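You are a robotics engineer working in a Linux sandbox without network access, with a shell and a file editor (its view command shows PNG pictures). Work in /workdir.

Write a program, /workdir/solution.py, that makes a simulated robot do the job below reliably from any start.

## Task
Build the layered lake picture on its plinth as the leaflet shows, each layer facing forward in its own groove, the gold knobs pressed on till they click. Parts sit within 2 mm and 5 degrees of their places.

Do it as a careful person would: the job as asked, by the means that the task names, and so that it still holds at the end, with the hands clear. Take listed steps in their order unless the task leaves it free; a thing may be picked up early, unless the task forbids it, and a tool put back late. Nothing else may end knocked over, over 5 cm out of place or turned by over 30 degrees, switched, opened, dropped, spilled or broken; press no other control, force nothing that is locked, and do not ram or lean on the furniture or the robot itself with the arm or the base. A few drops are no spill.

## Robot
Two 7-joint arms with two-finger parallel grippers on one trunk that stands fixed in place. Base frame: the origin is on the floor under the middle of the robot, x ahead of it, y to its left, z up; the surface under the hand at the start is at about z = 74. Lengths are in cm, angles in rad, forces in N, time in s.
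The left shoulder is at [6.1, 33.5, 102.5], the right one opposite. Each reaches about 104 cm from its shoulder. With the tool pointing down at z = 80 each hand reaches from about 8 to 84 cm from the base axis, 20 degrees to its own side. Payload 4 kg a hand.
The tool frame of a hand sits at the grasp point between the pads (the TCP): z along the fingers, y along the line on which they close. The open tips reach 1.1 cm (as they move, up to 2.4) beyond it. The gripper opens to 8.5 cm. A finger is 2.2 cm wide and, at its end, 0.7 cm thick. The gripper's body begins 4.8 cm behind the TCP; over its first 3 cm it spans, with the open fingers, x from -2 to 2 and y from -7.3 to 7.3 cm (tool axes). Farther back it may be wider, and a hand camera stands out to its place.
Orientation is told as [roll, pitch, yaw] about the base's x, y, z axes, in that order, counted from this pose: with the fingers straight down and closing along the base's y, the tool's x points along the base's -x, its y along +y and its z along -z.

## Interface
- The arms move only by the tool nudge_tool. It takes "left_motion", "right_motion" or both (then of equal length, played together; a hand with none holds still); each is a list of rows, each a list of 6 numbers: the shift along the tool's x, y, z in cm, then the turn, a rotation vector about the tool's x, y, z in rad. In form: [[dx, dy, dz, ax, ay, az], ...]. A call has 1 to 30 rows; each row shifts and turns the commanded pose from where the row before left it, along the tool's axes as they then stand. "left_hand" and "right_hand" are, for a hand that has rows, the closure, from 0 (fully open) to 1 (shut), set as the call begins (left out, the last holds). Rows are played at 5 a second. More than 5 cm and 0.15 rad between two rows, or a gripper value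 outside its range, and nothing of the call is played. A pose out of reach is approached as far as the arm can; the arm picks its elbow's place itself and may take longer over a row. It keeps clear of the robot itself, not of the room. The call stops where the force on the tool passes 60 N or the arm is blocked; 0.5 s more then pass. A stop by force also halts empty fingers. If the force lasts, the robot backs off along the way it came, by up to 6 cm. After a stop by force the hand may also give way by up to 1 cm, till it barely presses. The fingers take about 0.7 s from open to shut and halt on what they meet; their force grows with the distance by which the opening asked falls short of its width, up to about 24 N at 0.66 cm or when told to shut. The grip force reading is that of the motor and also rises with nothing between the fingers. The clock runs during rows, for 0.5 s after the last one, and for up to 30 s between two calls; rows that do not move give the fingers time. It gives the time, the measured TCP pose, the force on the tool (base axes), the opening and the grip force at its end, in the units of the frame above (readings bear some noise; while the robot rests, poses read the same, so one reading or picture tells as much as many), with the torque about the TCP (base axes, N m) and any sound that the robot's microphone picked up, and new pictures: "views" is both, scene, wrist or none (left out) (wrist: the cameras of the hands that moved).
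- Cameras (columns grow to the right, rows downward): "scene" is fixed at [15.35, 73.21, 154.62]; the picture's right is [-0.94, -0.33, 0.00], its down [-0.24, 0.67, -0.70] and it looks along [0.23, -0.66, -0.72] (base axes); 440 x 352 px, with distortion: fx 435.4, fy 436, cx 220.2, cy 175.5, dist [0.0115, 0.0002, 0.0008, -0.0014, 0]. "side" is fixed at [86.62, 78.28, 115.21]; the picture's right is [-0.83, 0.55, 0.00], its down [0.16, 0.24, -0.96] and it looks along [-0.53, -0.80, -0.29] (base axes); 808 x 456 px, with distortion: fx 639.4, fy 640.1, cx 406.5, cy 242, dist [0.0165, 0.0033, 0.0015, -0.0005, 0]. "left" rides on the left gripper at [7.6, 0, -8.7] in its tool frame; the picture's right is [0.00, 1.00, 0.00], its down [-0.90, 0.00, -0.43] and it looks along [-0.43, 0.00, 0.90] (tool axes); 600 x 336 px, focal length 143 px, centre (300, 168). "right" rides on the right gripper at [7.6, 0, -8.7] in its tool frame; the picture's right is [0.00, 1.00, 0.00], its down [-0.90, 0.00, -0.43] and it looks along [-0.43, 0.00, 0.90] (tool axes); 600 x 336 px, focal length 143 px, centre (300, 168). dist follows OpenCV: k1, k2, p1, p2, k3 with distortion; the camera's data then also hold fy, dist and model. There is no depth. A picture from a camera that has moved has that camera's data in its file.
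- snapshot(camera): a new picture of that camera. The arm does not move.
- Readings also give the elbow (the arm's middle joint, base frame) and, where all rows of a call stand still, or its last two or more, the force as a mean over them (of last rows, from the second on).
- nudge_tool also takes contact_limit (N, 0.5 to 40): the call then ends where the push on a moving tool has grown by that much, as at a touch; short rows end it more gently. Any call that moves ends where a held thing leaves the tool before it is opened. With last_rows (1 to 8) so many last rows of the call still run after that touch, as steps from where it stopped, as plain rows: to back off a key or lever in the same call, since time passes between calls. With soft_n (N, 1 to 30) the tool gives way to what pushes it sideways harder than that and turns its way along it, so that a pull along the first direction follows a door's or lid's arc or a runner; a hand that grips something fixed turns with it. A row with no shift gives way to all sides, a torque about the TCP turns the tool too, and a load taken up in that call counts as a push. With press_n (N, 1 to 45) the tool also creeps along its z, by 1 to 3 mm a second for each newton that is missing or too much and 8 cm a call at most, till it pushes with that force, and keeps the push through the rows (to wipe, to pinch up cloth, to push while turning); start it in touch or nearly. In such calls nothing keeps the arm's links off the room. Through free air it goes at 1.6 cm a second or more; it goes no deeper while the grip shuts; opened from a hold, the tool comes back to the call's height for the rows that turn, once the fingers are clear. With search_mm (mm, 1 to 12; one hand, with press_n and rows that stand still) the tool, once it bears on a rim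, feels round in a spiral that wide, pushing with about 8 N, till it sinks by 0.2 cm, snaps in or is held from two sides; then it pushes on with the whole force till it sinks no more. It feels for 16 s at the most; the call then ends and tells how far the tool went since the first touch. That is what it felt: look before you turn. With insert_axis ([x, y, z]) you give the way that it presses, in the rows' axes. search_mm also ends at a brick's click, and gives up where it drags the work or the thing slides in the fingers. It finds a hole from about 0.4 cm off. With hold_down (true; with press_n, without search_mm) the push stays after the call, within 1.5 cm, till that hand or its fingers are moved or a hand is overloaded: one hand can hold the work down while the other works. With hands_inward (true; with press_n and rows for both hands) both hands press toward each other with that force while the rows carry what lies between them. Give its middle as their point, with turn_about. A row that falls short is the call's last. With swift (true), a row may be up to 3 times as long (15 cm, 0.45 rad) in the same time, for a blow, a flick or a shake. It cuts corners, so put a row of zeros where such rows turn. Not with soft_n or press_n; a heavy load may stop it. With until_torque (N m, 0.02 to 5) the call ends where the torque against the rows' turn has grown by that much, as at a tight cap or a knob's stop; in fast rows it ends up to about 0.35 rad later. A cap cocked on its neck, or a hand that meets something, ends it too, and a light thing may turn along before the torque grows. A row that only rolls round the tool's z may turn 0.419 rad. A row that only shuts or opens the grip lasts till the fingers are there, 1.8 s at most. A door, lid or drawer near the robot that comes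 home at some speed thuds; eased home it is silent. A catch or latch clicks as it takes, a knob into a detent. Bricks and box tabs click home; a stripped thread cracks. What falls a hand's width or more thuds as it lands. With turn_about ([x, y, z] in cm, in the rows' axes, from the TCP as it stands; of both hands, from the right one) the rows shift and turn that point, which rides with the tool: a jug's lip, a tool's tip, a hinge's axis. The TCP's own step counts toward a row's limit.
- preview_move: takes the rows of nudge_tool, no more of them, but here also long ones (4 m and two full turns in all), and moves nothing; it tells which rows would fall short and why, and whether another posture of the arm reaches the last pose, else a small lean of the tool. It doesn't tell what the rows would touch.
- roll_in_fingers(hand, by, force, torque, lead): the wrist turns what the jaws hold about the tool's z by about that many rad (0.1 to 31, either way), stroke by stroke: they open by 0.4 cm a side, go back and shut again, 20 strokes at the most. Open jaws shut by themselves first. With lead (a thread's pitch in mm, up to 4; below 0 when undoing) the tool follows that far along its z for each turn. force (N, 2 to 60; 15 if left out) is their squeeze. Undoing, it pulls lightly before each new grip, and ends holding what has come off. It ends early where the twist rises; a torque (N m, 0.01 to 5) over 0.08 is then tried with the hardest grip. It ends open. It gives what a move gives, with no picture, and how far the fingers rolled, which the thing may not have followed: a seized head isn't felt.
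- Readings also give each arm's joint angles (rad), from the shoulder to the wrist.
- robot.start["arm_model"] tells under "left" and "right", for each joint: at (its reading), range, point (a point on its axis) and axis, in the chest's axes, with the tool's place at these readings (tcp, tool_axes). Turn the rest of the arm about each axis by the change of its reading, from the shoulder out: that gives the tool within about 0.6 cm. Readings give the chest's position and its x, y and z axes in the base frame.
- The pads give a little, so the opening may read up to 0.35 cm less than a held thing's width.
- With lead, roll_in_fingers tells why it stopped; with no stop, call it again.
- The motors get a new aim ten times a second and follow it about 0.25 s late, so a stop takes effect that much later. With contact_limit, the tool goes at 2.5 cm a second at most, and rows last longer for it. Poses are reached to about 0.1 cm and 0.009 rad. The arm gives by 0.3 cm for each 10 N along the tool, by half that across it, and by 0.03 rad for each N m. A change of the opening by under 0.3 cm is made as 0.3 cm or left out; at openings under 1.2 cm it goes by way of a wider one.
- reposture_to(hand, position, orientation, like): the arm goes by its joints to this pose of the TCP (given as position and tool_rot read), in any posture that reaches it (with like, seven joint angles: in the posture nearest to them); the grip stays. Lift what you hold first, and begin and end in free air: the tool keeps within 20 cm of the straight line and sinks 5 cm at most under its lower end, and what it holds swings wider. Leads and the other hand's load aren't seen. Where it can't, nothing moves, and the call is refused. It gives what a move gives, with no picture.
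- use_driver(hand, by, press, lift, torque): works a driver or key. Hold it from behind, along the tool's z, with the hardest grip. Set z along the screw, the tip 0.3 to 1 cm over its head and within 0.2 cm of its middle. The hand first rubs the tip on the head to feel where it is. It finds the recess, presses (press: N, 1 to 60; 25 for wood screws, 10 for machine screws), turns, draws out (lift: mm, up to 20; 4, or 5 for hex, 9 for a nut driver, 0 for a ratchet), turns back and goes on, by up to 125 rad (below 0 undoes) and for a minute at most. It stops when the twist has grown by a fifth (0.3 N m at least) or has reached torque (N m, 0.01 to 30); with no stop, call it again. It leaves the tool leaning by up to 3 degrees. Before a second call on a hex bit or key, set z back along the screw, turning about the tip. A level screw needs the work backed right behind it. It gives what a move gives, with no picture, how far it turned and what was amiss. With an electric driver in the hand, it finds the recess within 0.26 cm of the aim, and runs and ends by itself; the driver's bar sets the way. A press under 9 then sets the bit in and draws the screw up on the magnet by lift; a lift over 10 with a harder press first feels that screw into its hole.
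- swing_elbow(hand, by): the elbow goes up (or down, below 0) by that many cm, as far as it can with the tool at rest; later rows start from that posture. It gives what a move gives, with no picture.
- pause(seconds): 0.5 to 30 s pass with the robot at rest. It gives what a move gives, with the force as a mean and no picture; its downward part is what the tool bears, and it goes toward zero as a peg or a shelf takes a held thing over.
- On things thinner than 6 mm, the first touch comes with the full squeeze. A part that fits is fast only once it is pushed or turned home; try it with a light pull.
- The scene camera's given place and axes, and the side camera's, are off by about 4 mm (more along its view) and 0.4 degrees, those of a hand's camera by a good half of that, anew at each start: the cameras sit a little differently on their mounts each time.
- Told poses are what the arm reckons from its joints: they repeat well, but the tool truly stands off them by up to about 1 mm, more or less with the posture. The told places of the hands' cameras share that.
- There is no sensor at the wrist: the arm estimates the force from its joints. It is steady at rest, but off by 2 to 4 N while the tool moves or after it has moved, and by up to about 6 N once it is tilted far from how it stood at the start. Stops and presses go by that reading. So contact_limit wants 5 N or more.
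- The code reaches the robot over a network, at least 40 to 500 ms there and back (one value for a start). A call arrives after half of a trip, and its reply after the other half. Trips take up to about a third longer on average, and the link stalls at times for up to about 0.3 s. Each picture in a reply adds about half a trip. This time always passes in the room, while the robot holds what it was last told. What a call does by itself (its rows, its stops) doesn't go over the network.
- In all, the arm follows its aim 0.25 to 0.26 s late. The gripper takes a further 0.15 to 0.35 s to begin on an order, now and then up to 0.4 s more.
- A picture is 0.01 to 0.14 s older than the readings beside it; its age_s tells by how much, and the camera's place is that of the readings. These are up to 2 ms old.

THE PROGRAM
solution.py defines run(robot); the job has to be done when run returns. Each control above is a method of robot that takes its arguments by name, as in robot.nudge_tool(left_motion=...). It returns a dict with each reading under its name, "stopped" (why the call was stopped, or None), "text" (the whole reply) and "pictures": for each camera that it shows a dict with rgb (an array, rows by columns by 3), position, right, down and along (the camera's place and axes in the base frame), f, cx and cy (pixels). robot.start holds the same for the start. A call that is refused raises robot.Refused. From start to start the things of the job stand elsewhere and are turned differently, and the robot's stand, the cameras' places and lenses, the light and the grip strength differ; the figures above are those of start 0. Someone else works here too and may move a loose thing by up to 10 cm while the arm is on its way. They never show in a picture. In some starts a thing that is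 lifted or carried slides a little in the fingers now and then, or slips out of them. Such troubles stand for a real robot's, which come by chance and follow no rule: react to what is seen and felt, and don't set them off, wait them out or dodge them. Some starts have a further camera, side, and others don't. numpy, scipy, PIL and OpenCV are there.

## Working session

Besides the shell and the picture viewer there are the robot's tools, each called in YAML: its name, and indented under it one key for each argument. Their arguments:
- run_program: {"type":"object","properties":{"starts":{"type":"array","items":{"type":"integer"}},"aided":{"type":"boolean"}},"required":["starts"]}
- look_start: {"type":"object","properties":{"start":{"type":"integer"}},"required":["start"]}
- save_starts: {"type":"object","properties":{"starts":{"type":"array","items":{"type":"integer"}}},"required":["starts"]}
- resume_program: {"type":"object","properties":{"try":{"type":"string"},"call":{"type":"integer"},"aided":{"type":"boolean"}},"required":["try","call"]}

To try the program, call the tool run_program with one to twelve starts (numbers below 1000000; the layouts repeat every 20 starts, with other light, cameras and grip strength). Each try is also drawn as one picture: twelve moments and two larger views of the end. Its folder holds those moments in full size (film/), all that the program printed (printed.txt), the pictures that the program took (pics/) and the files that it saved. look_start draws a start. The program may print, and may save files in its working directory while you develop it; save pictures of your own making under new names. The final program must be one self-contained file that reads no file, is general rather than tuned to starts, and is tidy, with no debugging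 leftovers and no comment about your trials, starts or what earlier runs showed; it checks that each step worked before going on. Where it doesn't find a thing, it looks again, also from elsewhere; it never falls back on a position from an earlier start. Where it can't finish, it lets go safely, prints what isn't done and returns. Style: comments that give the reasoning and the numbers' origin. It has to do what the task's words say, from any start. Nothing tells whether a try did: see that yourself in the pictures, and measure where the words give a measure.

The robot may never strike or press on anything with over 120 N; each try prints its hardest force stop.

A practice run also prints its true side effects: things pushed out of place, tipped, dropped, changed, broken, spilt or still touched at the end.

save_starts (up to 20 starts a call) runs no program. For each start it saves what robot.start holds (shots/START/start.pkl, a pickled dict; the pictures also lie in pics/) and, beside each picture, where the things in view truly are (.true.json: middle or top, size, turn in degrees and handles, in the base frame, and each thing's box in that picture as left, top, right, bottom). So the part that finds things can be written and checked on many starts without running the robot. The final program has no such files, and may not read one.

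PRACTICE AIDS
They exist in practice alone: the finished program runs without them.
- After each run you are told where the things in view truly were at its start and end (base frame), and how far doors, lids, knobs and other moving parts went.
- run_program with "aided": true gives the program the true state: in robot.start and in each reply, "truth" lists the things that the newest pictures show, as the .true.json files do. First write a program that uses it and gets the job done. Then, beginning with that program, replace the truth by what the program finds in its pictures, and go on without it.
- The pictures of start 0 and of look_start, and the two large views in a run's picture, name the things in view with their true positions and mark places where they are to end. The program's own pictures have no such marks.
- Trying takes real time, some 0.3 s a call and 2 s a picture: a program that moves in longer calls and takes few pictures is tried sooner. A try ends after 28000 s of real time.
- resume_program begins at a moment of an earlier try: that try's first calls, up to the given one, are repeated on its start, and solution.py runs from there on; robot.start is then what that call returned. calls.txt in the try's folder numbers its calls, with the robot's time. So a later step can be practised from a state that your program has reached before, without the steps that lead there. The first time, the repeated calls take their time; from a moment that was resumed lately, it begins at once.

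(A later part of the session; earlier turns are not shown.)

```bash
cd /workdir; cat src/m_builder.py
```

```text
# ---------------------------------------------------------------- the job

TOP = TABLE + PLINTH[2] + PANEL[2]      # of the sides' panels, once they stand in the plinth
CLEAR = TOP + 6.5                       # TCP height at which empty fingers pass over pins and knobs
WALL = 42.0                             # a wall may stand this far to the right of the frame board's middle
SIDE_GRIPS = [(np.pi / 2, 1.4), (-np.pi / 2, 1.4), (0, 6.0), (np.pi, 6.0)]      # the tool's yaw, the width


def camera_over(point, z, yaw):
    """The tool pose, fingers down, that puts the camera at height z over the point."""
    pose = hand_down([0, 0, 0], yaw)
    return pose.shifted([point[0], point[1], z] - pose.R @ MOUNT.p)


def refine(views, pose, edges, spread, reaches=(6, 3, 1.5), boxes=None):
    """Fit a thing's pose to the pictures; spread is its expected error along and about its axes."""
    fit = Fit(views, lambda x: [(v.camera, pose.moved(x)) for v in views], edges, np.zeros(6),
              np.maximum(spread, 1e-4), reaches, boxes)
    return pose.moved(fit.x), fit


def slid_in_pads(view, held, edges, height, shift):
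    """A part that slides may also turn, about its point at this height, and move across by about shift.

    Returns its pose in the tool's frame.
    """
    pivot = Pose(held([0, 0, height]))

    def slid(x):
        return pivot.moved([x[0], 0, 0, 0, x[1], 0]) * pivot.inv * held

    fit = Fit([view], lambda x: [(view.camera, view.tool * slid(x))], edges, [0, 0], [shift, 0.1], (14, 4, 2))
    note("  slid", view.index, "%.2f %.1f" % (fit.x[0], np.degrees(fit.x[1])), fit.count, fit.sought)
    # Under 0.03 rad the picture is no surer than the grip was.
    return slid(fit.x * [1, abs(fit.x[1]) > 0.03]) if fit.share > 0.7 else held


class Builder:
    def __init__(self, robot):
        self.right, self.left = Hand(robot, "right"), Hand(robot, "left")
        self.parked, self.calibrated = set(), set()
        self.plinth = self.board = self.rack_board = self.plate = None
        self.built = []                 # (pose, low, high) of what stands on the plinth, in its frame
        self.marks = []                 # (pose, edges) of those things that help to measure it
        self.rack = {}                  # each layer's slot in the rack
        self.rack_pose = None
        self.crowns = []                # (seat, height) of the knobs and roses in their places
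        self.overview, self.emptied = None, []      # the last high picture, and spots cleared since
        self.misses = []                # tool poses at which a knob or rose could not be gripped
        self.passed_on = []             # places at which one was left to the other hand
        self.leaflet_x = None

    # ---- hands

    def park(self, hand):
        """Out to its own side, clear of the other arm and of the work."""
        if hand not in self.parked:
            shoulder = hand.chain.points[1]
            place = [shoulder[0] + 36, shoulder[1] + np.copysign(18, shoulder[1]), TOP + 19]
            place[1] = max(place[1], hand.chain.wall + 13)          # the camera stands out by 10 cm
            hand.travel(self.easiest(hand, [hand_down(place, k * np.pi / 4) for k in range(8)]), CLEAR + 4)
            self.parked.add(hand)

    def other(self, hand):
        return self.left if hand is self.right else self.right

    def use(self, hand):
        self.park(self.other(hand))
        self.parked.discard(hand)
        if hand not in self.calibrated and self.plinth:
            self.calibrate(hand)

    @staticmethod
    def effort(hand, poses):
        """How far the last joint has to turn, and the tool to lean, to pass these poses; inf if out of reach."""
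        postures = [hand.chain.posture(pose, margin=0.25) for pose in poses]
        if any(q is None for q in postures):
            return np.inf
        rolls = np.array([hand.q[6] + hand.q[2]] + [q[6] for q in postures])
        awkward = 4 * np.maximum(np.abs(rolls[1:]) - 2.2, 0).sum() + 30 * any(q[2] for q in postures)
        return np.abs(np.diff(rolls)).sum() + awkward + 100 * max(1 + pose.R[2, 2] for pose in poses)

    def easiest(self, hand, options, poses=lambda option: [option], extra=0.0):
        efforts = np.array([self.effort(hand, poses(option)) for option in options]) + extra
        if not options or efforts.min() == np.inf:
            raise Awkward("out of the %s hand's reach" % hand.side)
        return options[int(efforts.argmin())]

    def look_down(self, hand, point, z, yaws=np.arange(8) * np.pi / 4):
        """A picture from over the point; from lower down if the arm can't hold the camera so high."""
        poses = [camera_over(point, z, yaw) for yaw in yaws]
        poses = [pose.at_height(min(pose.p[2], hand.chain.ceiling(pose) - 1)) for pose in poses]
        lowest = min(z + MOUNT.p[2], max(pose.p[2] for pose in poses)) - 3
        hand.travel(self.easiest(hand, [pose for pose in poses if pose.p[2] > max(lowest, CLEAR - 2)]), hand.safe)
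        return hand.look()

    # ---- the plinth

    def boxes(self, view, load=None):
        """What hides the plinth; a load is (pose in the tool's frame, low, high)."""
        boxes = [Box(self.plinth * pose, low, high) for pose, low, high in self.built]
        return boxes + ([Box(view.tool * load[0], *load[1:])] if load else [])

    def edges(self, view, pose):
        return plinth_edges(view, pose) + [e.placed(place) for place, more in self.marks for e in more(view, pose * place)]

    def track_plinth(self, *views, load=None):
        """Measure the plinth where it was last seen. False if it isn't there any more."""
        pose, fit = refine(views, self.plinth, self.edges, [0.5, 0.5, 0.05, 0, 0, 0.05],
                           boxes=lambda view: self.boxes(view, load))
        note("  plinth", views[-1].index, fit.x[:3], "%.2f" % np.degrees(fit.x[5]), fit.error[:2], fit.count, fit.sought)
        if fit.share < 0.55 or fit.error[:2].max() > 0.1:
            return False
        self.plinth = pose.at_height(TABLE + PLINTH[2])
        return True

    def seek_plinth(self, hand):
        """Look for the plinth from high up, then measure it from nearer."""
        for shift in ([0, 0], [-6, -8], [-6, 8]):
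            view = self.look_down(hand, self.plinth.p[:2] + shift, TOP + 27)
            pose, fit = find_plinth([view], self.plinth.p)
            last = self.plinth
            self.plinth = pose * flat(0, 0, 0, np.pi * (abs(wrap(pose.yaw - last.yaw)) > np.pi / 2))
            note("  sought plinth", pose.p, fit)
            if fit > 0.25 and self.track_plinth(view):
                return
            self.plinth = last
        raise Trouble("the plinth isn't to be seen")

    def face_plinth(self, view):
        """Settle which way the plinth faces: its dark slots lie toward the back."""
        spots = np.array([[s * SLOT[0], y, -0.2] for s in (-1, 1) for y in np.arange(1.4, 3.1, 0.2)])
        ways = [self.plinth, self.plinth * flat(0, 0, 0, np.pi)]
        self.plinth = min(ways, key=lambda way: view.sample(view.pixels(way(spots)), view.colours.light).mean())

    def calibrate(self, hand):
        """Find how the camera sits on its mount, from three turns of the hand over the plinth."""
        for _ in range(3):
            away = self.plinth.p - hand.chain.points[0]
            yaws = np.arctan2(away[1], away[0]) - np.radians([70, 180, 290])
            views = []
            for yaw in yaws[::-1 if (hand.q[6] + hand.q[2]) < 0 else 1]:
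                hand.travel(camera_over(self.plinth.p, TOP + 15.5, yaw), CLEAR)
                views.append(hand.look())
                if len(views) == 1 and not self.built:
                    self.plinth, _ = find_plinth(views, self.plinth.p)
                    self.face_plinth(views[0])
            guess = self.plinth
            # The mount is said to be off by about 3 mm and 0.3 degrees.
            fit = Fit(views, lambda x: [(v.told.moved(x[:6]), guess.moved(np.r_[x[6:9], 0, 0, x[9]])) for v in views],
                      self.edges, np.zeros(10), [0.3] * 3 + [0.005] * 3 + [1, 1, 0.02, 0.1], (7, 4, 2, 1.5), self.boxes)
            note("cal", hand.side, MOUNT.R @ fit.x[:3], np.degrees(fit.x[3:6]), fit.x[6:9], fit.count, fit.sought)
            if fit.share > 0.75:
                hand.fix = Pose().moved(fit.x[:6])
                self.plinth = guess.moved(np.r_[fit.x[6:9], 0, 0, fit.x[9]])
                self.plinth.p[2] = TABLE + PLINTH[2]
                self.calibrated.add(hand)
                return
            self.seek_plinth(hand)
        raise Trouble("the %s camera could not be calibrated" % hand.side)

    def survey(self, hand):
        """Find the plinth and the two boards from high over the middle of the table."""
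        for place in ([40, -4], [48, -14], [32, 4]):
            view = self.look_down(hand, place, TOP + 35, [0, -np.pi])
            plinth, plinth_fit = find_plinth([view])
            plate, plate_fit = find_plate([view], footprint(plinth, 10, 6.4))
            board, board_fit = find_board([view], near(plate.p, 14))
            rack, rack_fit = find_board([view], ~near(board.p, 25))
            note("survey", plinth.p, plinth_fit, plate.p, plate_fit, board.p, board_fit, rack.p, rack_fit)
            if min(plinth_fit, plate_fit) > 0.45 and min(board_fit, rack_fit) > 0.3:
                self.plinth, self.board, self.rack_board = plinth, board, rack
                self.leaflet_x = board.p[0] + 16
                self.right.chain.wall = board.p[1] - WALL
                return
        raise Trouble("the plinth and the two boards aren't all to be seen")

    def hover(self, hand, pose_for, *load):
        """Carry a part to pose_for(plinth), and look from there; follow the plinth if it has moved."""
        for _ in range(3):
            hand.travel(pose_for(self.plinth), hand.safe)
            view = hand.look()
            if self.track_plinth(view, load=load):
                return view
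            self.seek_plinth(hand)
        raise Trouble("the plinth can't be measured")

    # ---- the sides

    def board_views(self, hand, board):
        """Two pictures from over a board, and the board in them."""
        for _ in range(2):
            views = [self.look_down(hand, board.p[:2] + [6 * s, 3 * s], TOP + 27, [-np.pi / 2, np.pi / 2]) for s in (-1, 1)]
            found, fit = find_board(views, near(board.p, 14))
            note("  board", found.p, np.degrees(found.yaw), fit)
            if fit < 0.3:
                raise Trouble("a board isn't to be seen")
            moved, board = np.linalg.norm(found.p - board.p), found
            if moved < 3:
                break
        return views, board

    def take_side(self, hand, slot):
        views, self.board = self.board_views(hand, self.board)
        sides = find_sides(views, footprint(self.board, *BOARD[:2]))
        if not sides:
            raise Trouble("no side stands on the board")
        side = min(sides, key=lambda side: np.linalg.norm(side.p - self.plinth.p))
        # The pads take the panel's back and the ribs, or, where the wrist can't turn so, its narrow ends.
        grips = [hand_down([RIB / 2, 0, PANEL[2] - 3.0 + finger_reach(width)], yaw) for yaw, width in SIDE_GRIPS]
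        grip = self.easiest(hand, grips, lambda grip: [side * grip, self.plinth * slot * grip], np.array([0, 0, 15, 15]))
        width = SIDE_GRIPS[grips.index(grip)][1]
        end_on = self.easiest(hand, grips[:2], lambda look: [side * look, side * grip])
        for _ in range(3):
            hand.travel((side * end_on).raised(6), CLEAR, min(width + 2, 7.4))
            view = hand.look()
            side, fit = refine([view], side, side_edges, [0.4, 0.4, 0.05, 0.003, 0.003, 0.08])
            note("side seen", view.index, fit.x[:3], np.degrees(fit.x[3:]), fit.count, fit.sought)
            if fit.share < 0.5:
                break
            if fit.share > 0.75:
                return self.take(hand, side, grip, width)
        raise Trouble("the side isn't where it was")

    def take(self, hand, part, grip, width, frail=False):
        """Come down on a part and grip it. Returns its pose in the tool's frame."""
        goal, opening = part * grip, hand.width
        hand.travel(goal.raised(np.clip(hand.aim.p[2] - goal.p[2], 3.5, 6)), hand.aim.p[2])
        if hand.lower(goal.p[2], 0.5, 8):
            hand.move(hand.aim.raised(4))
            raise Trouble("the fingers met something on the way down")
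        got = hand.pinch(width) if frail else hand.grip(0)
        note("  gripped %.2f %.0f N" % (got, hand.reply[hand.side + "_gripper_force"]))
        if abs(got - width) > 0.08 + 0.08 * width:
            hand.grip(opening)
            hand.move(hand.aim.raised(4))
            raise Trouble("the fingers closed to %.2f cm, not %.2f" % (got, width))
        hand.origin = goal, opening
        # The pads turn and centre the part; only its place along them stays as it was seen.
        held = hand.look().tool.inv * part
        return Pose(np.array([1, 0, 1]) * held.p + [0, grip.inv.p[1], 0], grip.inv.R)

    def held_pose(self, view, held, edges, spread):
        pose, fit = refine([view], view.tool * held, edges, spread, (7, 4, 2, 1.5))
        note("  held", view.index, fit.x[:3], np.degrees(fit.x[3:]), fit.count, fit.sought)
        return view.tool.inv * pose if fit.share > 0.5 else held

    def set_side(self, hand):
        # The far one first, so that the second needn't pass over it.
        slots = [flat(sign * SLOT[0], SLOT[1], 0, np.pi * (sign > 0)) for sign in (-1, 1)]
        slot = max((slot for slot in slots if not any(np.allclose(slot.p, pose.p) for pose, *_ in self.built)),
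                   key=lambda slot: np.linalg.norm((self.plinth * slot).p - self.board.p))
        held = self.take_side(hand, slot)
        hand.safe = CLEAR + 9
        hand.move((hand.aim.raised(2.4), 0.8))
        if not any(self.plug_side(hand, slot, held) for _ in range(2)):
            raise Trouble("the side's tenon doesn't go into its slot")
        self.right_side(hand, slot, held)
        self.built.append((slot, *SIDE_BOX))
        self.marks.append((slot, top_edges))

    def plug_side(self, hand, slot, held):
        """Bring the held side's tenon into its slot. Returns whether it went in."""
        # The pads hold 3 cm of the side, so it may hang up to that much lower than it was taken.
        self.hover(hand, lambda plinth: (plinth * slot * held.inv).raised(TENON + 3.3), held, *SIDE_BOX)
        seat, height = self.plinth * slot, 3.3
        for _ in range(3):
            # A touch beside the slot tells how far it has slid.
            home = seat * held.inv
            hand.move(hand.aim.raised(0.5), home.shifted(0.5 * seat.R[:, 0]).raised(TENON + height))
            rim = hand.touch(home.p[2] + TENON - 0.6)
            slide, height = rim - home.p[2] - TENON, 0.7
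            note("  rim %.2f" % slide)
            if abs(slide) < 0.25:
                break
            view = hand.look()
            held = view.tool.inv * (view.tool * held).raised(-slide)
            held = slid_in_pads(view, held, held_side_edges, PANEL[2] - 1, 0.5)
        fed = hand.feed(home, rim, rim - TENON + 0.1, pattern(0.13, 0.35))
        hand.move(hand.aim.raised(0 if fed else 2))
        return fed

    def right_side(self, hand, slot, held):
        """Press the side home and let go. A tenon can wedge with the side leaning; then it is set upright."""
        width, grip = hand.width, held.inv
        for _ in range(3):
            hand.press(10)
            hand.let_go(min(width + 2, 7.4), 6)
            hand.move(camera_over((self.plinth * slot).p, TOP + 15, hand.aim.yaw - np.pi))
            view = hand.look()
            if not self.track_plinth(view, load=(view.tool.inv * self.plinth * slot, *SIDE_BOX)):
                self.seek_plinth(hand)
            seat = self.plinth * slot
            _, fit = refine([view], seat, top_edges, [0.3, 0.6, 0.1, 0, 0, 0.01], (10, 5, 2, 1.5))
            note("  side top", view.index, fit.x[:3], fit.count, fit.sought)
            if fit.share < 0.4:
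                raise Lost("the side doesn't stand in its slot")
            if abs(fit.x[1]) < 0.25:            # the ribs' bevels take up 0.3 cm
                return
            self.take(hand, seat * Pose([0, 0, 0.1], turn([-fit.x[1] / PANEL[2], 0, 0])), grip, width)
            hand.origin = None
            hand.check(hand.play(hand.line((seat * grip).raised(0.1), 0.15)))
        raise GiveUp("a side sticks aslant in its slot")

    # ---- the layers

    def read_rack(self, hand, names):
        """Find the rack, and by their colours which of these layers stands in which slot."""
        views, self.rack_board = self.board_views(hand, self.rack_board)
        slots = [self.rack[name] for name in names] if self.rack else list(range(-3, 4))
        self.rack_pose, fit = find_rack(views, slots, self.rack_board)
        tints = [layer_tint(views, self.rack_pose * Pose([0, RACK_PITCH * k, 0])) for k in slots]
        costs = np.array([[unlike(seen, name) for seen in tints] for name in names])
        _, chosen = linear_sum_assignment(costs)
        note("rack", self.rack_pose.p, np.degrees(self.rack_pose.yaw), fit, chosen, costs[np.arange(len(names)), chosen])
        if fit < 0.3:
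            raise Trouble("the layers aren't to be seen in their rack")
        self.rack = {name: slots[k] for name, k in zip(names, chosen)}

    def take_layer(self, hand, name, groove):
        names = list(LAYERS)
        if self.rack_pose is None:
            self.read_rack(hand, names[names.index(name):])
        stand = Pose([0, RACK_PITCH * self.rack[name], 0])
        layer = self.rack_pose * stand
        # The top bar sits deep in the pads. A lean serves where the rack is too near for the elbow.
        grips = [hand_down([0, 0, LAYER[2] - depth], yaw, lean) * Pose([0, 0, -finger_reach(0)])
                 for yaw in (0, np.pi) for lean, depth in ((0, 2.8), (0.45, 2.1))]
        grip = self.easiest(hand, grips, lambda grip: [layer * grip, self.plinth * groove * grip])
        for _ in range(3):
            over = camera_over(layer.p, layer.p[2] + LAYER[2] + 15.5, (layer * grip).yaw - np.pi)
            hand.travel(over * Pose([0.3, 0, 0]), hand.aim.p[2] if _ else CLEAR, 1.7)
            view = hand.look()
            layer, fit = refine([view], layer, layer_edges, [0.6, 0.4, 0.3, 0.003, 0.002, 0.04], (7, 7, 3, 1.5))
            layer = flat(*layer.p[:2], TABLE + BOARD[2], layer.yaw)
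            note(name, view.index, fit.x[:3], np.degrees(fit.x[3:]), fit.error[:2], fit.count, fit.sought)
            if fit.share < 0.5:
                break
            if fit.share > 0.8 and fit.error[0] < 0.06:
                self.rack_pose = layer * stand.inv
                return self.take(hand, layer, grip, 2 * LAYER[1])
        self.rack_pose = None
        raise Trouble("the %s layer isn't where it was" % name)

    def set_layer(self, hand, name):
        groove = Pose([0, SLOT[1] + GROOVE_PITCH * (3 - list(LAYERS).index(name)), 0])
        held = self.take_layer(hand, name, groove)
        hand.safe = CLEAR + 8.5
        hand.move((hand.aim.raised(1.6), 0.8))
        # Where it lands on a side or jams, it is measured again and tried a little further along or across.
        for shift in [(0, 0), (0, 0), (0.13, 0), (-0.13, 0), (0, 0.15), (0, -0.15), (0.26, 0), (-0.26, 0),
                      (0.15, 0.2), (-0.15, -0.2), (0.15, -0.2), (-0.15, 0.2)]:
            # From behind the plinth, the lower corner shows against the table and the frame is in sight.
            view = self.hover(hand, lambda plinth: plinth * Pose([0, 7.5, PANEL[2] + 3.5]) * held.inv, held, *LAYER_BOX)
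            held = slid_in_pads(view, held, layer_corner, LAYER[2] - 0.5, 0.001)
            if self.slide_in(hand, self.plinth * groove * Pose([*shift, 0]), held):
                break
            hand.safe = hand.aim.p[2]
        else:
            raise Trouble("the %s layer doesn't slide in" % name)
        self.seat_layer(hand, self.plinth * groove, name)
        self.built.append((groove, *LAYER_BOX))
        hand.move(hand.aim.raised(4))
        self.track_plinth(hand.look())

    @staticmethod
    def slide_in(hand, seat, held):
        """Lower a layer into its grooves. Where something is in its way, draw it out again and return False."""
        home = seat * held.inv
        # The fingers are thicker than the gap to the last layer, so they stop just over its top.
        tips = home([[-1.1, 0, finger_reach(0)], [1.1, 0, finger_reach(0)]])[:, 2].min()
        hand.move(home.raised(PANEL[2] + 3.5))
        if hand.lower(home.p[2] + PANEL[2] - 0.6, 0.3, 6) or hand.lower(home.p[2] + TOP + 0.1 - tips, 0.5, 8):
            note("  blocked", hand.pose.p - home.p, hand.reply[hand.side + "_moment"])
            hand.move((home.at_height(max(hand.pose.p[2], home.p[2] + PANEL[2]) + 0.5), 1.5), home.raised(PANEL[2] + 3.5))
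            return False
        return True

    @staticmethod
    def seat_layer(hand, seat, name):
        """Let the layer run down its last 3 cm. If the shutting fingers still meet it, they push it down."""
        hand.play([hand.aim] * 2, 1.3)
        hand.origin, hand.safe = None, CLEAR
        if hand.grip(0) < 0.12:
            return
        tool = hand_down(hand.aim.p, hand.aim.yaw - np.pi)
        hand.move(hand.aim.raised(4), tool.raised(4), opening=1.3)
        for _ in range(3):                      # it wedges like a drawer, so the higher end has to give first
            ends = [seat([x, 0, LAYER[2]]) for x in (-4.5, 4.5)]
            heights = []
            for end in ends:
                heights.append(hand.feel(tool, end, -0.1, 3.8))
                hand.move(hand.aim.at_height(tool.p[2] + 4))
            note("  ends", heights)
            if max(heights) < 0.25:
                return
            hand.feel(tool, ends[int(np.argmax(heights))], -0.1, 3.8)
            hand.press(15)
            hand.move(hand.aim.at_height(tool.p[2] + 4))
        raise GiveUp("the %s layer sticks in its grooves" % name)

    # ---- the top plate

    def set_plate(self, hand):
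        seat = Pose([0, SLOT[1], PANEL[2] + PLATE[2]])
        view = self.look_down(hand, self.board.p, TOP + 24)
        plate, fit = find_plate([view], footprint(self.plinth, 10, 6.4))
        if fit < 0.45:
            raise Trouble("the top plate isn't to be seen")
        plate = plate.at_height(TABLE + 2.3)
        # The pads take the long edges, and end 0.6 cm under the plate. It fits either way round.
        grips = [hand_down([0, 0, finger_reach(2 * PLATE[1]) - PLATE[2] - 0.6], yaw) for yaw in (0, np.pi)]
        ways = [(grip, seat * flat(0, 0, 0, yaw)) for grip in grips for yaw in (0, np.pi)]
        grip, seat = self.easiest(hand, ways, lambda way: [plate * way[0], self.plinth * way[1] * way[0]])
        hand.travel(plate * grip * Pose([-MOUNT.p[0] + 1, 0, -10]), CLEAR, 6.9)
        view = hand.look()
        plate, fit = refine([view], plate, plate_edges, [0.5, 0.5, 0.3, 0, 0, 0.05])
        note("plate", view.index, plate.p, fit.x[:3], np.degrees(fit.x[3:]), fit.count, fit.sought)
        if fit.share < 0.6:
            raise Trouble("the top plate isn't where it was")
        held = self.take(hand, plate, grip, 2 * PLATE[1])
        hand.safe = CLEAR + 1
        hand.move((hand.aim.raised(1.6), 0.8))
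        # The plate would hide the frame, so the camera looks from behind and from in front of its middle.
        def aside(y):
            return Pose([-(seat * held.inv)(MOUNT.p)[0], y, PIN + 4]) * seat * held.inv

        first = self.hover(hand, lambda plinth: plinth * aside(7.5), held, *PLATE_BOX)
        hand.move(self.plinth * aside(-7))
        view = hand.look()
        self.track_plinth(first, view, load=(held, *PLATE_BOX))
        held = self.held_pose(view, held, held_plate_edges, [0.2, 0.1, 0.5, 0.01, 0.04, 0.01])
        home = self.plinth * seat * held.inv
        hand.move(home.raised(PIN + 4), home.raised(PIN + 0.5))
        hand.lower(home.p[2] - 0.3, 0.3)
        note("  plate depth", hand.pose.p - home.p)
        if hand.pose.p[2] > home.p[2] + 0.5:
            hand.press(12, 2, search_mm=3)
        hand.press(10)
        note("  plate depth", hand.pose.p - home.p)
        if hand.pose.p[2] > home.p[2] + 0.4:
            raise Trouble("the top plate didn't go down over the pins")
        hand.let_go(6.9, 6)
        self.built.append((seat, *PLATE_BOX))
        self.marks = [(seat, fitted_plate_edges)]
        self.track_plinth(hand.look())
```

```bash
cd /workdir; cat src/n_small.py; cat dev/rec.py dev/e9.py dev/e12.py dev/res.py dev/vis.py
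```

```text
    # ---- knobs and roses

    def obstacles(self):
        """What the gripper has to keep off, but for the table and the small loose things."""
        x, y, z = PLINTH
        # The leaflet leans back by some 30 degrees from a foot that lies 16 cm or more beyond the boards' middle.
        leaflet = Pose([self.leaflet_x, self.plinth.p[1], TABLE], turn([0, 0.5, 0]))
        return [Box(self.plinth, [-x, -y, -z], [x, y, 0]),
                Box(self.plinth * Pose([0, SLOT[1], 0]), [-PLATE[0], -PANEL[1], 0], [PLATE[0], PANEL[1], PANEL[2] + PLATE[2]]),
                Box(self.board, np.negative(BOARD), [*BOARD[:2], 0]),
                Box(self.rack_board, np.negative(BOARD), [*BOARD[:2], 1.2]),
                Box(leaflet, [0, -32, 0], [30, 32, 32]),
                Box(Pose([0, self.right.chain.wall, 0]), [0, -50, 0], [150, 0, 200]),
                *(Box(Pose(hand.chain.points[1]), [-9, -9, -40], [9, 9, 10]) for hand in (self.left, self.right)),
                *(Box(self.plinth * seat, [-1, -1, 0], [1, 1, height]) for seat, height in self.crowns)]

    def close_looks(self, hand, point, taken):
        """Pictures of a point from three sides and from 15 cm up; from sides other than those already taken."""
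        boxes, hull = self.obstacles(), np.r_[BODY, finger_points(6, 7)]
        options, extra = [], []
        for z in (15, 20, 24):
            for yaw in np.arange(12) * np.pi / 6:
                poses = [camera_over(point + about_z(yaw) @ [x, y, 0], point[2] + z, yaw) for x, y in ((2, -8), (-7, 0), (2, 8))]
                poses = [pose for pose in poses if clearance(pose(hull), boxes) > 1.2 and self.effort(hand, [pose]) < np.inf
                         and not any(box.hides(pose(MOUNT.p), point[None], 1.3)[0] for box in boxes[1:2])]
                ways = [pose for a, b in zip(poses, poses[1:]) for pose in hand.line(b, 2, a)]
                if len(poses) > 1 and all(clearance(pose(hull), boxes) > 0.8 for pose in ways):
                    options.append(poses)
                    extra.append(z + 6 * (3 - len(poses)) + sum(8 * np.cos(yaw - view.tool.yaw) ** 2 for view in taken[:1]))
            if sum(len(poses) == 3 for poses in options) > 4:
                break
        try:
            poses = self.easiest(hand, options, lambda poses: poses, np.array(extra))
        except Trouble:
            return []
        self.approach(hand, poses[0], 7.0)
        views = [hand.look()]
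        for pose in poses[1:]:
            hand.move(pose)
            views.append(hand.look())
        return views

    def approach(self, hand, goal, opening=None):
        """Go to a pose: low, if the way there is free, else over the frame."""
        low = max(min(hand.aim.p[2], goal.p[2] + 4), goal.p[2], TABLE + 8)
        way, hull = hand.route(goal, low, hand.aim, hand.q), np.r_[BODY, finger_points(2, 7), [[0, 0, 5]]]
        boxes = self.obstacles()
        free = way and all(clearance(pose(hull), boxes) > 1.5 for pose in way[0] if pose.p[2] >= low - 0.01)
        hand.travel(goal, low if free else hand.safe, opening)

    def inspect(self, hand, kind, point):
        """Look closely at a spot. Returns the pose of the part there and the ground round it, or None."""
        views = []
        for _ in range(3):
            views += self.close_looks(hand, point, views)
            outlines = [o for o in (Outline(view, point, kind, hand.table) for view in views) if 1.5 < o.area < 7]
            if len(outlines) < 2 or (kind is not PinkRose and (goldness(outlines) > 0) != (kind is Knob)):
                note("  not", kind.name, point, len(outlines), len(outlines) > 1 and goldness(outlines))
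                return None
            pose, cost, lead = pose_small(outlines, kind, point)
            note("  small", kind.name, views[-1].index, pose([0, 0, 1 if kind is Knob else 1.3]), pose.R[:, 2], "cost %.2f lead %.2f" % (cost, lead))
            point = pose([0, 0, kind.middle])
            if cost > 2.2:                # not the same in all pictures: it may have been moved meanwhile
                views = []
            elif lead > 0.3 or len(views) > 3:
                # What rests on a level top has that top's height, which is known better than it is seen.
                gap = LEVELS - lowest(pose, kind)
                gap = gap[np.abs(gap).argmin()]
                pose = pose.raised(gap * (-0.2 < gap < 0.45))
                return pose, Ground([outline.view for outline in outlines] + [self.overview], pose, kind)
        return None

    def locate(self, hand, kind):
        """Find a loose part of this kind, from one high place after another."""
        middle = (self.plinth.p[:2] + self.board.p[:2]) / 2
        places = [middle + [-4, 0], middle + [8, 0], self.plinth.p[:2] + [-8, 14], self.plinth.p[:2] + [8, 12],
                  self.board.p[:2] + [-8, -14]]
        tried = []
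        for place in [None] * (self.overview is not None) + places:
            if place is not None:
                self.overview = self.look_down(hand, place, TOP + 26, [0, np.pi])
            for point in small_spots(self.overview, kind, self.obstacles()[1:2], middle):
                taken = tried + self.emptied * (place is None) + [(self.plinth * seat).p for seat, _ in self.crowns]
                if not 12 < point[0] < self.leaflet_x + 3 or any(np.linalg.norm((point - other)[:2]) < 2 for other in taken):
                    continue
                found = self.inspect(hand, kind, point)
                if found:
                    self.emptied.append(point)
                    return found
                tried.append(point)
            if place is not None:
                self.emptied = []
        raise Awkward("no loose %s is to be seen" % kind.name)

    def lookout(self, kind, tool):
        """Where the hand stops to look, on its way to this pose at a seat."""
        if kind is Knob:                # the camera right above the pin
            return (tool * Pose(-MOUNT.p * [1, 1, 0])).raised(3.5)
        return tool.shifted(self.plinth.R @ [0, -3.5, PEG + 2.2])       # the rose out of the hole's way

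    def plan_carry(self, hand, kind, part, ground, goals, doubt):
        """How to carry a round part to one of the goals: (pick, put, grip), or None.

        The tool leans against the part's axis; about that axis it is free to turn, at both ends.
        At most doubt points of the gripper may lie where the pictures leave open if there is room.
        """
        boxes, best = self.obstacles(), (np.inf, None)
        fingers, wide = finger_points(kind.width, kind.width + 1.2), finger_points(kind.width, kind.width + 2) * [1.4, 1, 1]
        spins = [flat(0, 0, 0, yaw) for yaw in np.radians(np.arange(0, 360, 20))]
        seat = self.plinth.inv(goals[0].p)
        seat = abs(seat[0]) < PLINTH[0] and abs(seat[1]) < PLINTH[1]

        def ends(places, grip, seat):
            found = []
            for place in (place * spin for place in places for spin in spins):
                tool = place * grip
                if tool.R[2, 2] > -np.cos(0.9) or abs(tool.R[2, 1]) > 0.35:
                    continue
                ceiling = min(map(hand.chain.ceiling, [tool, self.lookout(kind, tool)] if seat else [tool]))
                rise = ceiling - max(tool.p[2], TOP * seat)
                room = clearance(tool(BODY), boxes) if rise > 5 else 0
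                q = hand.chain.posture(tool.raised(2), margin=0.25) if room > 0.7 and self_clear(tool) else None
                if q is not None and (seat or ground.occupied(tool(BODY)) <= doubt / 8):
                    cost = 4 * max(abs(q[6]) - 2.2, 0) + 30 * bool(q[2]) + 30 * (1 + tool.R[2, 2]) + 20 * abs(tool.R[2, 1])
                    crowd = 0 if seat else ground.occupied(tool(wide))
                    cost += 60 * sum(np.linalg.norm(miss.p - tool.p) < 2 and abs(miss.R[:, 1] @ tool.R[:, 1]) > 0.9
                                     and miss.R[:, 2] @ tool.R[:, 2] > 0.95 for miss in self.misses)
                    found.append((cost + 6 * max(2 - room, 0) + 0.3 * max(10 - rise, 0) + 0.3 * crowd, q[6], place))
            return found

        def free(ends, grip, seat):
            return [end for end in ends for points in [(end[2] * grip)(fingers)]
                    if clearance(points, boxes) > 0.12 and (seat or ground.occupied(points) <= doubt)]

        tilts = np.radians([tilt_of(part), tilt_of(goals[0])])
        families = [(30 * (1 - np.cos(abs(lean) - tilts)).max(), round_grips(kind, lean))
                    for lean in np.radians(sorted(np.arange(-172.5, 181, 7.5), key=abs))
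                    if np.abs(abs(lean) - tilts).max() < 0.9]
        if kind is Knob and np.abs(np.cos(tilts)).max() < 0.1:
            families += [(0, end_grips(yaw)) for yaw in (0, np.pi)]
        for least, grips in families:
            if not grips or least + 8 * grips[0][0] > best[0]:
                continue
            picks = ends([part], grips[len(grips) // 3][1], False)
            puts = ends(goals, grips[len(grips) // 3][1], seat) if picks else []
            for flaw, grip in grips if puts else []:
                if 8 * flaw > best[0]:
                    break
                starts = free(picks, grip, False)
                pairs = [(a[0] + b[0] + 8 * flaw + 0.7 * abs(a[1] - b[1]) + 0.5 * abs(a[1] - hand.q[6] - hand.q[2]), (a[2], b[2], grip))
                         for b in (free(puts, grip, seat) if starts else []) for a in starts]
                best = min([best] + pairs, key=lambda option: option[0])
        return best[1]

    def take_small(self, hand, kind, part, grip):
        self.approach(hand, (part * grip).raised(3.5), kind.width + 1.2)
        shift = seen_shift(hand, hand.look(), kind, part)
        note("  before grip", shift)
        if shift is None or np.linalg.norm(shift) > 0.6:
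            raise Trouble("the %s isn't where it was" % kind.name)
        self.misses.append(part * grip)
        held = self.take(hand, part, grip, kind.width, frail=kind is not Knob)
        self.misses.pop()
        hand.safe = CLEAR + 2
        hand.move((hand.aim.raised(2), 0.7))
        return held

    def free_spot(self, hand, heir, point, shunned):
        """A place near the point with bare, level ground all round, that the hand reaches and that suits the heir."""
        colours = self.overview.colours
        bare = np.where(footprint(self.board, BOARD[0] + 1, BOARD[1] + 1),
                        *(plan(self.overview, ground, TABLE + 0.4) > 0.5 for ground in (colours.plain, colours.table)))
        on = footprint(self.board, BOARD[0] - 3, BOARD[1] - 3)
        off = ~footprint(self.board, BOARD[0] + 3, BOARD[1] + 3) & ~footprint(self.rack_board, BOARD[0] + 3, BOARD[1] + 3)
        room = ndimage.distance_transform_edt(ndimage.binary_closing(bare)) * CELL * (on | off)

        def distance(other):
            return np.linalg.norm(GRID - other[:2], axis=-1)

        for other in shunned:
            room[near(other, 6)] = 0
        cost = (0.2 * distance(point) + np.abs(distance(heir.chain.points[1]) - 40) + 8 * np.maximum(6 - room, 0)
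                + 3 * np.maximum(distance(hand.chain.points[1]) - 64, 0)
                + 2 * np.maximum(np.abs(distance(self.plinth.p) - 28) - 6, 0) + 2 * np.maximum(34 - GRID[..., 0], 0)
                + 2 * np.maximum(GRID[..., 0] + 12 - self.leaflet_x, 0) + 10 * ~on + 1000 * (room < 2.5))
        at = np.unravel_index(cost.argmin(), cost.shape)
        if room[at] < 2.5:
            raise Trouble("there is no free place on the table")
        return np.r_[GRID[at], TABLE + BOARD[2] * on[at]]

    @staticmethod
    def resting(kind, spot, tilt, heading):
        pose = along(tilted(tilt, heading))
        return pose.shifted(spot - [*pose([0, 0, kind.middle])[:2], lowest(pose, kind) - 0.05])

    def put_down(self, hand, kind, goal):
        """Set a held knob or rose down, the tool at this pose, and draw back."""
        hand.travel(goal.raised(2.2), hand.safe)
        hand.touch(goal.p[2])
        hand.let_go(kind.width + 0.9, 4)

    def plan_step(self, hand, kind, part, ground, goal, shunned):
        """The next carry, (pick, put, grip), and the hand that is to go on from there; None if it ends at the goal."""
        def carry(hand, part, goals):
            return self.plan_carry(hand, kind, part, ground, goals, doubt) if goals else None

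        def lying(part):                # only a standing knob can be held deep enough in the pads for its pin
            return kind is Knob and tilt_of(part) > 20

        def onward(hand, part):
            return carry(hand, part, [self.resting(kind, spots[hand], 0, 0) if lying(part) else goal])

        here, other = part([0, 0, kind.middle]), self.other(hand)
        shunned.append(here)
        spots = {heir: self.free_spot(hand, heir, here, shunned) for heir in (hand, other)}
        for doubt in (0, 8, 32):
            way = onward(hand, part)
            if way:
                return way, hand if lying(part) else None
            if all(np.linalg.norm(here - point) > 2 for point in self.passed_on) and onward(other, part):
                self.passed_on.append(here)
                raise Awkward("the %s is easier for the other hand" % kind.name)
            for heir, spot in spots.items():
                for tilt in kind.rests:
                    rests = {heading: self.resting(kind, spot, tilt, heading) for heading in range(0, 360 if tilt else 1, 45)}
                    way = carry(hand, part, list(rests.values())) and carry(hand, part, [
                        rest for heading, rest in rests.items() if onward(heir, self.resting(kind, spot, min(tilt, 90), heading))])
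                    if way:
                        return way, heir
        raise Awkward("the %s can't be gripped as it lies" % kind.name)

    def fetch_small(self, hand, kind, goal):
        """Pick up a part in a grip that will do at the goal; one that lies awkwardly is first turned over."""
        found, shunned = self.locate(hand, kind), []
        for _ in range(4):
            (pick, put, grip), heir = self.plan_step(hand, kind, *found, goal, shunned)
            note("  way", heir and heir.side, put.p, "lean %.0f pick %.0f put %.0f" % (180 - tilt_of(grip), 180 - tilt_of(pick * grip), 180 - tilt_of(put * grip)), grip.R[2, 0] < 0, grip.inv([0, 0, np.mean(kind.flank)]))
            held = self.take_small(hand, kind, pick, grip)
            if heir is None:
                return held, put
            self.put_down(hand, kind, put * held.inv)
            self.emptied = [point for point in self.emptied if np.linalg.norm(point - put.p) > 4]
            if heir is not hand:
                raise Awkward("the %s is easier for the other hand" % kind.name)
            found = self.inspect(hand, kind, put([0, 0, kind.middle]))
            if found is None:
                raise Trouble("the %s has rolled away" % kind.name)
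        raise Awkward("the %s can't be gripped as it lies" % kind.name)

    def place_knob(self, hand, seat):
< truncated lines 252-256 >
...The frame has some play on the plinth, so the pin is found from the plate, seen from right above it.
        view = self.hover(hand, lambda plinth: self.lookout(Knob, plinth * seat * grip), held, [-1, -1, 0], [1, 1, 3.5])
        plate, fit = refine([view], self.plinth * top, fitted_plate_edges, [0.15, 0.15, 0.03, 0, 0, 0.01], (3, 1.5))
        note("  plate", view.index, fit.x[:3], np.degrees(fit.x[5]), fit.error[:2], fit.count, fit.sought)
        home = plate * top.inv * seat * grip
        depth = PIN - PLATE[2]
        # A touch off the pin's middle tells how far the knob has slid in the pads.
        aside = home.shifted(0.35 * home.R[:, 1])
        hand.move(aside.raised(3.5), aside.raised(depth + 2))
        rim = hand.touch(home.p[2] + depth - 0.25)
        note("  rim %.2f" % (rim - home.p[2] - depth))
        # The hole has under 1 mm of play and the arm scatters by half that, so the nearest places get two goes.
        if not hand.feed(home, rim, max(rim - depth, home.p[2]) + 0.2, pattern(0.11, 0.25) + pattern(0.1, 0.42)):
            raise Trouble("the knob doesn't go on its pin")
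        middle = np.r_[(hand.pose * held).p[:2], (self.plinth * seat).p[2] + Knob.height]
        hand.let_go(Knob.width + 0.8, 3.5)
        return home, middle

    def set_knob(self, hand, sign):
        seat = Pose([sign * SLOT[0], SLOT[1], PANEL[2] + PLATE[2]])
        tool, middle = self.place_knob(hand, seat)
        # The pads would slide along the knob before it clicks, so their tips press it home.
        for _ in range(2):
            high = hand.feel(tool, middle, 0.7)
            note("  top %.2f" % high)
            if high < -0.35:
                raise Trouble("the knob isn't on its pin")
            clicked = any(hand.press(force) for force in (16, 22, 30))
            note("  pressed", clicked, hand.pose.p - tool.p)
            hand.move(hand.aim.raised(4))
            if clicked:
                self.crowns.append((seat, Knob.height))
                return
        raise GiveUp("the knob doesn't click")

    def set_rose(self, hand, kind, sign):
        seat = Pose([sign * ROSE_HOLE[0], ROSE_HOLE[1], -PEG])
        # The pads reach past the flower for a surer hold; the rose drops the last 0.55 cm by itself.
        held, put = self.fetch_small(hand, kind, (self.plinth * seat).raised(0.55))
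        grip = (self.plinth * seat).inv * put.raised(-0.55) * held.inv
        view = self.hover(hand, lambda plinth: self.lookout(kind, plinth * seat * grip),
                          held, [-1.2, -1.2, -1], [1.2, 1.2, kind.height])
        plinth, fit = refine([view], self.plinth, plinth_edges, [0.15, 0.15, 0.03, 0, 0, 0.01], (3, 1.5), self.boxes)
        note("  front", view.index, fit.x[:3], np.degrees(fit.x[5]), fit.error[:2], fit.count, fit.sought)
        home = plinth * seat * grip
        # A touch beside the hole tells how far the rose has slid in the pads.
        aside = home.shifted(-sign * plinth.R[:, 0])
        hand.move(aside.raised(PEG + 2.2))
        rim = hand.touch(home.p[2] + PEG - 0.25)
        note("  rim %.2f" % (rim - home.p[2] - PEG))
        end = max(rim - PEG, home.p[2] + 0.55) + 0.05
        if not hand.feed(home, rim, end, [np.zeros(3)]):
            hand.press(9, 2, search_mm=4)
            note("  search", hand.pose.p - home.p, "%.2f %.2f" % (rim - hand.pose.p[2], rim - end))
            if hand.pose.p[2] > rim - 0.6 * (rim - end) and not hand.feed(home, rim, end, pattern(0.11, 0.4)):
                raise Trouble("the %s doesn't go into its hole" % kind.name)
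        hand.let_go(kind.width + 0.6, 3)
        high = hand.feel(home, (plinth * seat)([0, 0, kind.height]), 0.7)
        note("  rose top %.2f" % high)
        if high > 0.15:
            hand.press(8)
            note("  pressed", hand.pose.p - home.p)
        hand.move(hand.aim.raised(4))
        if high < -0.35:
            raise Trouble("the %s isn't in its hole" % kind.name)
        self.crowns.append((seat, kind.height))

    # ---- the whole job

    def recover(self, hand):
        """After a failed step: put back what the hand holds, and take the hand up."""
        if hand.origin and hand.width > 0.15:
            place, opening = hand.origin
            try:
                hand.travel(place.raised(5), hand.safe)
            except Trouble:
                place = place.at_height(TABLE + 2.5)        # then wherever it is, but set down, not dropped
            hand.touch(place.p[2])
            hand.let_go(opening, 4)
        hand.origin, hand.safe, self.overview = None, CLEAR, None
        # Where the other arm or a joint's stop is in the way, the hand rises nearer to its own side.
        inward = unit((hand.chain.points[1] + [36, 0, 0] - hand.aim.p) * [1, 1, 0])
        for shift in (0, 5, 10):
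            with suppress(Awkward):
                pose = hand.aim.shifted(shift * inward)
                return hand.move(pose.at_height(max(pose.p[2], min(CLEAR, hand.chain.ceiling(pose)))))

    def attempt(self, step, hand, *arguments):
        """Do a step; where it fails, start it afresh. A knob or rose may then go to the other hand."""
        small = step in (self.set_knob, self.set_rose)
        for _ in range(9 if small else 5):
            try:
                self.use(hand)
                note("==", step.__name__, arguments, hand.side, hand.robot.n, "t%.0f" % hand.robot.t)
                return step(hand, *arguments)
            except FAILURES as why:
                reason = why
                note("!!", step.__name__, why, hand.robot.n, traceback.format_exc()[-400:] * (not isinstance(why, Trouble)))
                print("!!", step.__name__, why)
                with suppress(*FAILURES):
                    hand.look()
                    self.recover(hand)
                if small and isinstance(why, Awkward):
                    hand = self.other(hand)
        raise GiveUp(reason)

    def build(self):
        right, left = self.right, self.left
        steps = [("the look at the kit", self.survey, right),
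                 ("the first side", self.set_side, right),
                 ("the second side", self.set_side, right),
                 *(("the %s layer" % name, self.set_layer, left, name) for name in LAYERS),
                 ("the top plate", self.set_plate, right),
                 ("the left knob", self.set_knob, right, -1),
                 ("the right knob", self.set_knob, right, 1),
                 ("the green rose", self.set_rose, right, GreenRose, 1),
                 ("the pink rose", self.set_rose, right, PinkRose, -1)]
        for number, (_, *step) in enumerate(steps):
            try:
                self.attempt(*step)
            except GiveUp as why:
                print("Stopped: %s. Not done: %s." % (why, ", ".join(name for name, *_ in steps[number:])))
                break
        else:
            print("The lake picture is built.")
        for hand in (self.left, self.right):
            with suppress(*FAILURES):
                self.park(hand)


# ---- development only: keep every picture with the truth beside it
import pickle, sys, os, traceback
np.set_printoptions(suppress=True, precision=2, linewidth=200)
LOG = []
TRUTH = {}
NOTES = open('notes.txt', 'w')
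def note(*a):
    print(*a, file=NOTES, flush=True)
class Spy:
    def __init__(self, robot):
        self.r = robot; self.start = robot.start; self.Refused = robot.Refused; self.n = 0; self.t = 0
        self.keep(robot.start)
    def keep(self, reply):
        self.truth = reply.get('truth') or getattr(self, 'truth', None)
        if 'time_s' in reply and 'left_position' in reply: self.arm = reply
        self.t = reply.get('time_s', self.t)
    def __getattr__(self, name):
        def call(**k):
            if name == 'swing_elbow': note('   before swing', np.array(self.arm[k['hand'] + '_joint angles']))
            reply = getattr(self.r, name)(**k); self.n += 1; self.keep(reply); self.last = reply
            if name != 'snapshot' and name != 'preview_move':
                s = 'left' if 'left_motion' in k or k.get('hand') == 'left' else 'right'
                opts = {a: b for a, b in k.items() if not a.endswith('_motion') and a not in ('position', 'like', 'orientation')}
                if name != 'nudge_tool' or reply['stopped'] or 'reach' in reply['text'] or 'heard' in reply['text'] or 'sound' in reply['text']:
                    extra = [l for l in reply['text'].split('\n') if not l.startswith(('left_', 'right_', 'chest', 'time_s'))]
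                    note('   #%d t%.0f' % (self.n, self.t), name[:5], s[0], opts, np.array(reply[s + '_position']), 'F', np.array(reply[s + '_force']), 'w', reply[s + '_gripper_width'], ' | '.join(e.split('; the commanded')[0] for e in extra if 'joints allow' not in e)[:230], np.array(reply[s + '_joint angles']) if name != 'nudge_tool' else '')
            return reply
        return call
_look = Hand.look
def look(self, *a, **k):
    aim = self.aim
    v = _look(self, *a, **k); r = self.robot.last
    f = sys._getframe(1); tag = f.f_code.co_name + '<' + f.f_back.f_code.co_name
    LOG.append(dict(tag=tag, n=self.robot.n, side=self.side, pic=r['pictures'][self.side], ap=aim.p, aR=aim.R, w=self.width, q=self.q,
                    fp=self.fix.p, fR=self.fix.R, truth=r.get('truth'), t=self.robot.t))
    v.index = len(LOG) - 1
    if 0.1 < self.width and self.origin and r.get('truth'):
        t = min((t for t in r['truth'] if 'board' not in t['name'] and 'plinth' not in t['name']), default=None,
                key=lambda t: np.linalg.norm(np.array(t['centre']) - v.tool([0, 0, {12.9: 4.4, 1.4: 4.1}.get(t['size'][0], 1.8)])))
        if t: note('  ~true in hand', v.index, t['name'], v.tool.inv(t['centre']), 'tilt', t['tilt'])
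    return v
Hand.look = look
def save():
    pickle.dump(LOG, open('log.pkl', 'wb'))

def run(robot):
    robot=Spy(robot)
    try: Builder(robot).build()
    except Exception:
        note(traceback.format_exc()[-900:]); print('CRASH')
    finally: save()

class Dev(Builder):
    def attempt(self, step, hand, *arguments):
        if step in (self.set_side, self.set_layer, self.set_plate):
            def once(hand, *a):
                try: return step(hand, *a)
                except Lost:
                    p = hand.pose.p.copy(); note('LOST', step.__name__, a, p); print('LOST', step.__name__, a, p.round(1), hand.robot.n)
                    self.recover(hand)
                    for d in ([-5, 0], [5, 0]): self.look_down(hand, p[:2] + d, TOP + 27)
                    note([t for t in hand.robot.truth if t['tilt'] > 2 and t['size'][0] != 2.4])
                    if a: self.rack_pose = self.rack_pose
            once.__name__ = step.__name__
            try: return super().attempt(once, hand, *arguments)
            except GiveUp as why: print('GAVE UP', why); return
        try: return super().attempt(step, hand, *arguments)
        except GiveUp as why: print('GAVE UP', why)

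def run(robot):
    robot=Spy(robot)
    try: Dev(robot).build()
    except Exception:
        note(traceback.format_exc()[-900:]); print('CRASH')
    finally: save()

def restore(robot, run):
    """dev: the builder's state after the top plate of an earlier try"""
    L = pickle.load(open('/workdir/runs/%s/log.pkl' % run, 'rb'))
    b = Builder(robot); T = {}
    for e in L:
        h = getattr(b, e['side']); h.fix = Pose(e['fp'], e['fR'])
        if h.table is None: h.table = table_tint(View(e['pic'], Pose(), e['w']))
        for t in e['truth'] or []: T[t['name']] = t
    P = lambda n, z: flat(*T[n]['centre'][:2], z, np.radians(T[n]['yaw']))
    b.plinth, b.board, b.rack_board = P('picture plinth', 76.4), P('picture frame board', 74.8) * flat(0,0,0,np.pi/2), P('picture layer board', 74.8) * flat(0,0,0,np.pi/2)
    b.leaflet_x = b.board.p[0] + 16; b.calibrated = {b.left, b.right}; b.parked = {b.left}
    for s in (-1, 1): b.built.append((flat(s * SLOT[0], SLOT[1], 0, np.pi * (s > 0)), *SIDE_BOX))
    for k in range(7): b.built.append((Pose([0, SLOT[1] + GROOVE_PITCH * (3 - k), 0]), *LAYER_BOX))
    seat = Pose([0, SLOT[1], PANEL[2] + PLATE[2]]); b.built.append((seat, *PLATE_BOX)); b.marks = [(seat, fitted_plate_edges)]
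    b.right.closure = 1 - b.right.width / 8.5
    b.track_plinth(b.right.look())
    return b
exec(open('/workdir/dev/lib.py').read())
def note(*a): pass
import pickle,glob,json,sys,time
np.set_printoptions(suppress=True,precision=2,linewidth=220)
def truth(e,name): return [t for t in e['truth'] if t['name']==name]
def crop(v,c,hw,hh,s=6,gain=1.0,pts=(),gamma=1.0):
    x0,y0=int(c[0]-hw),int(c[1]-hh)
    M=np.array([[1/s,0,x0-.5+.5/s],[0,1/s,y0-.5+.5/s]])
    im=cv2.warpAffine(np.ascontiguousarray(v.rgb[:,:,::-1]),M,(2*hw*s,2*hh*s),flags=cv2.INTER_CUBIC|cv2.WARP_INVERSE_MAP)
    im=(np.clip(im*gain/255,0,1)**gamma*255).astype(np.uint8)
    for P,col in pts:
        for u in np.reshape(P,(-1,2)): cv2.circle(im,(int((u[0]-x0+.5)*s),int((u[1]-y0+.5)*s)),1,col,-1)
    return im
def grid(ims,cols,f='v/a.png'):
    H=max(i.shape[0] for i in ims);W=max(i.shape[1] for i in ims)
    ims=[cv2.copyMakeBorder(i,0,H-i.shape[0],0,W-i.shape[1],0) for i in ims]
    while len(ims)%cols: ims.append(np.zeros_like(ims[0]))
    cv2.imwrite('/workdir/'+f,np.vstack([np.hstack(ims[r:r+cols]) for r in range(0,len(ims),cols)]))
def label(im,t):
    cv2.putText(im,str(t),(3,13),0,0.45,(0,255,255),1); return im
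def foundpts(F,i,v,part,cam=None):
    P,n,t=F.found[i]; at=v.pixels(part(P),cam); return [(at,(0,255,0)),(at+n*(t-(at*n).sum(1))[:,None],(0,0,255))]
def load(path,n=None):
    L=pickle.load(open(path+'/log.pkl','rb'))[:n]; tables={}
    for i,e in enumerate(L):
        v=View(e['pic'],Pose(e['fp'],e['fR']),e['w'])
        if e['side'] not in tables: tables[e['side']]=table_tint(v)
        v.colours=Colours(v.rgb,tables[e['side']]); v.index=i; e['v']=v
    return L
def tpose(e,name,z=None,k=0):
    t=[t for t in e['truth'] if t['name']==name][k]; c=t['centre']
    return flat(c[0],c[1],c[2] if z is None else z,np.radians(t['yaw']))
def builder(s,nlayers=7,plate=False):
    class R: pass
    r=R(); r.start=pickle.load(open(f'/workdir/shots/{int(s)%20}/start.pkl','rb')); b=Builder(r)
    for k in (-1,1):
        slot=flat(k*SLOT[0],SLOT[1],0,np.pi*(k>0)); b.built.append((slot,*SIDE_BOX)); b.marks.append((slot,top_edges))
    for k in range(nlayers): b.built.append((Pose([0,SLOT[1]+GROOVE_PITCH*(3-k),0]),*LAYER_BOX))
    if plate: seat=Pose([0,SLOT[1],PANEL[2]+PLATE[2]]); b.built.append((seat,*PLATE_BOX)); b.marks=[(seat,fitted_plate_edges)]
    return b
def scene(s,L,k,nl=7,plate=True):
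    T={}
    for e in L[:k+1]:
        for u in e['truth'] or []: T[u['name']]=u
    b=builder(s,nl,plate); P=lambda n,z: flat(*T[n]['centre'][:2],z,np.radians(T[n]['yaw']))
    b.plinth,b.board,b.rack_board=P('picture plinth',76.4),P('picture frame board',74.8)*flat(0,0,0,np.pi/2),P('picture layer board',74.8)*flat(0,0,0,np.pi/2)
    b.leaflet_x=b.board.p[0]+16; b.T=T
    return b
```

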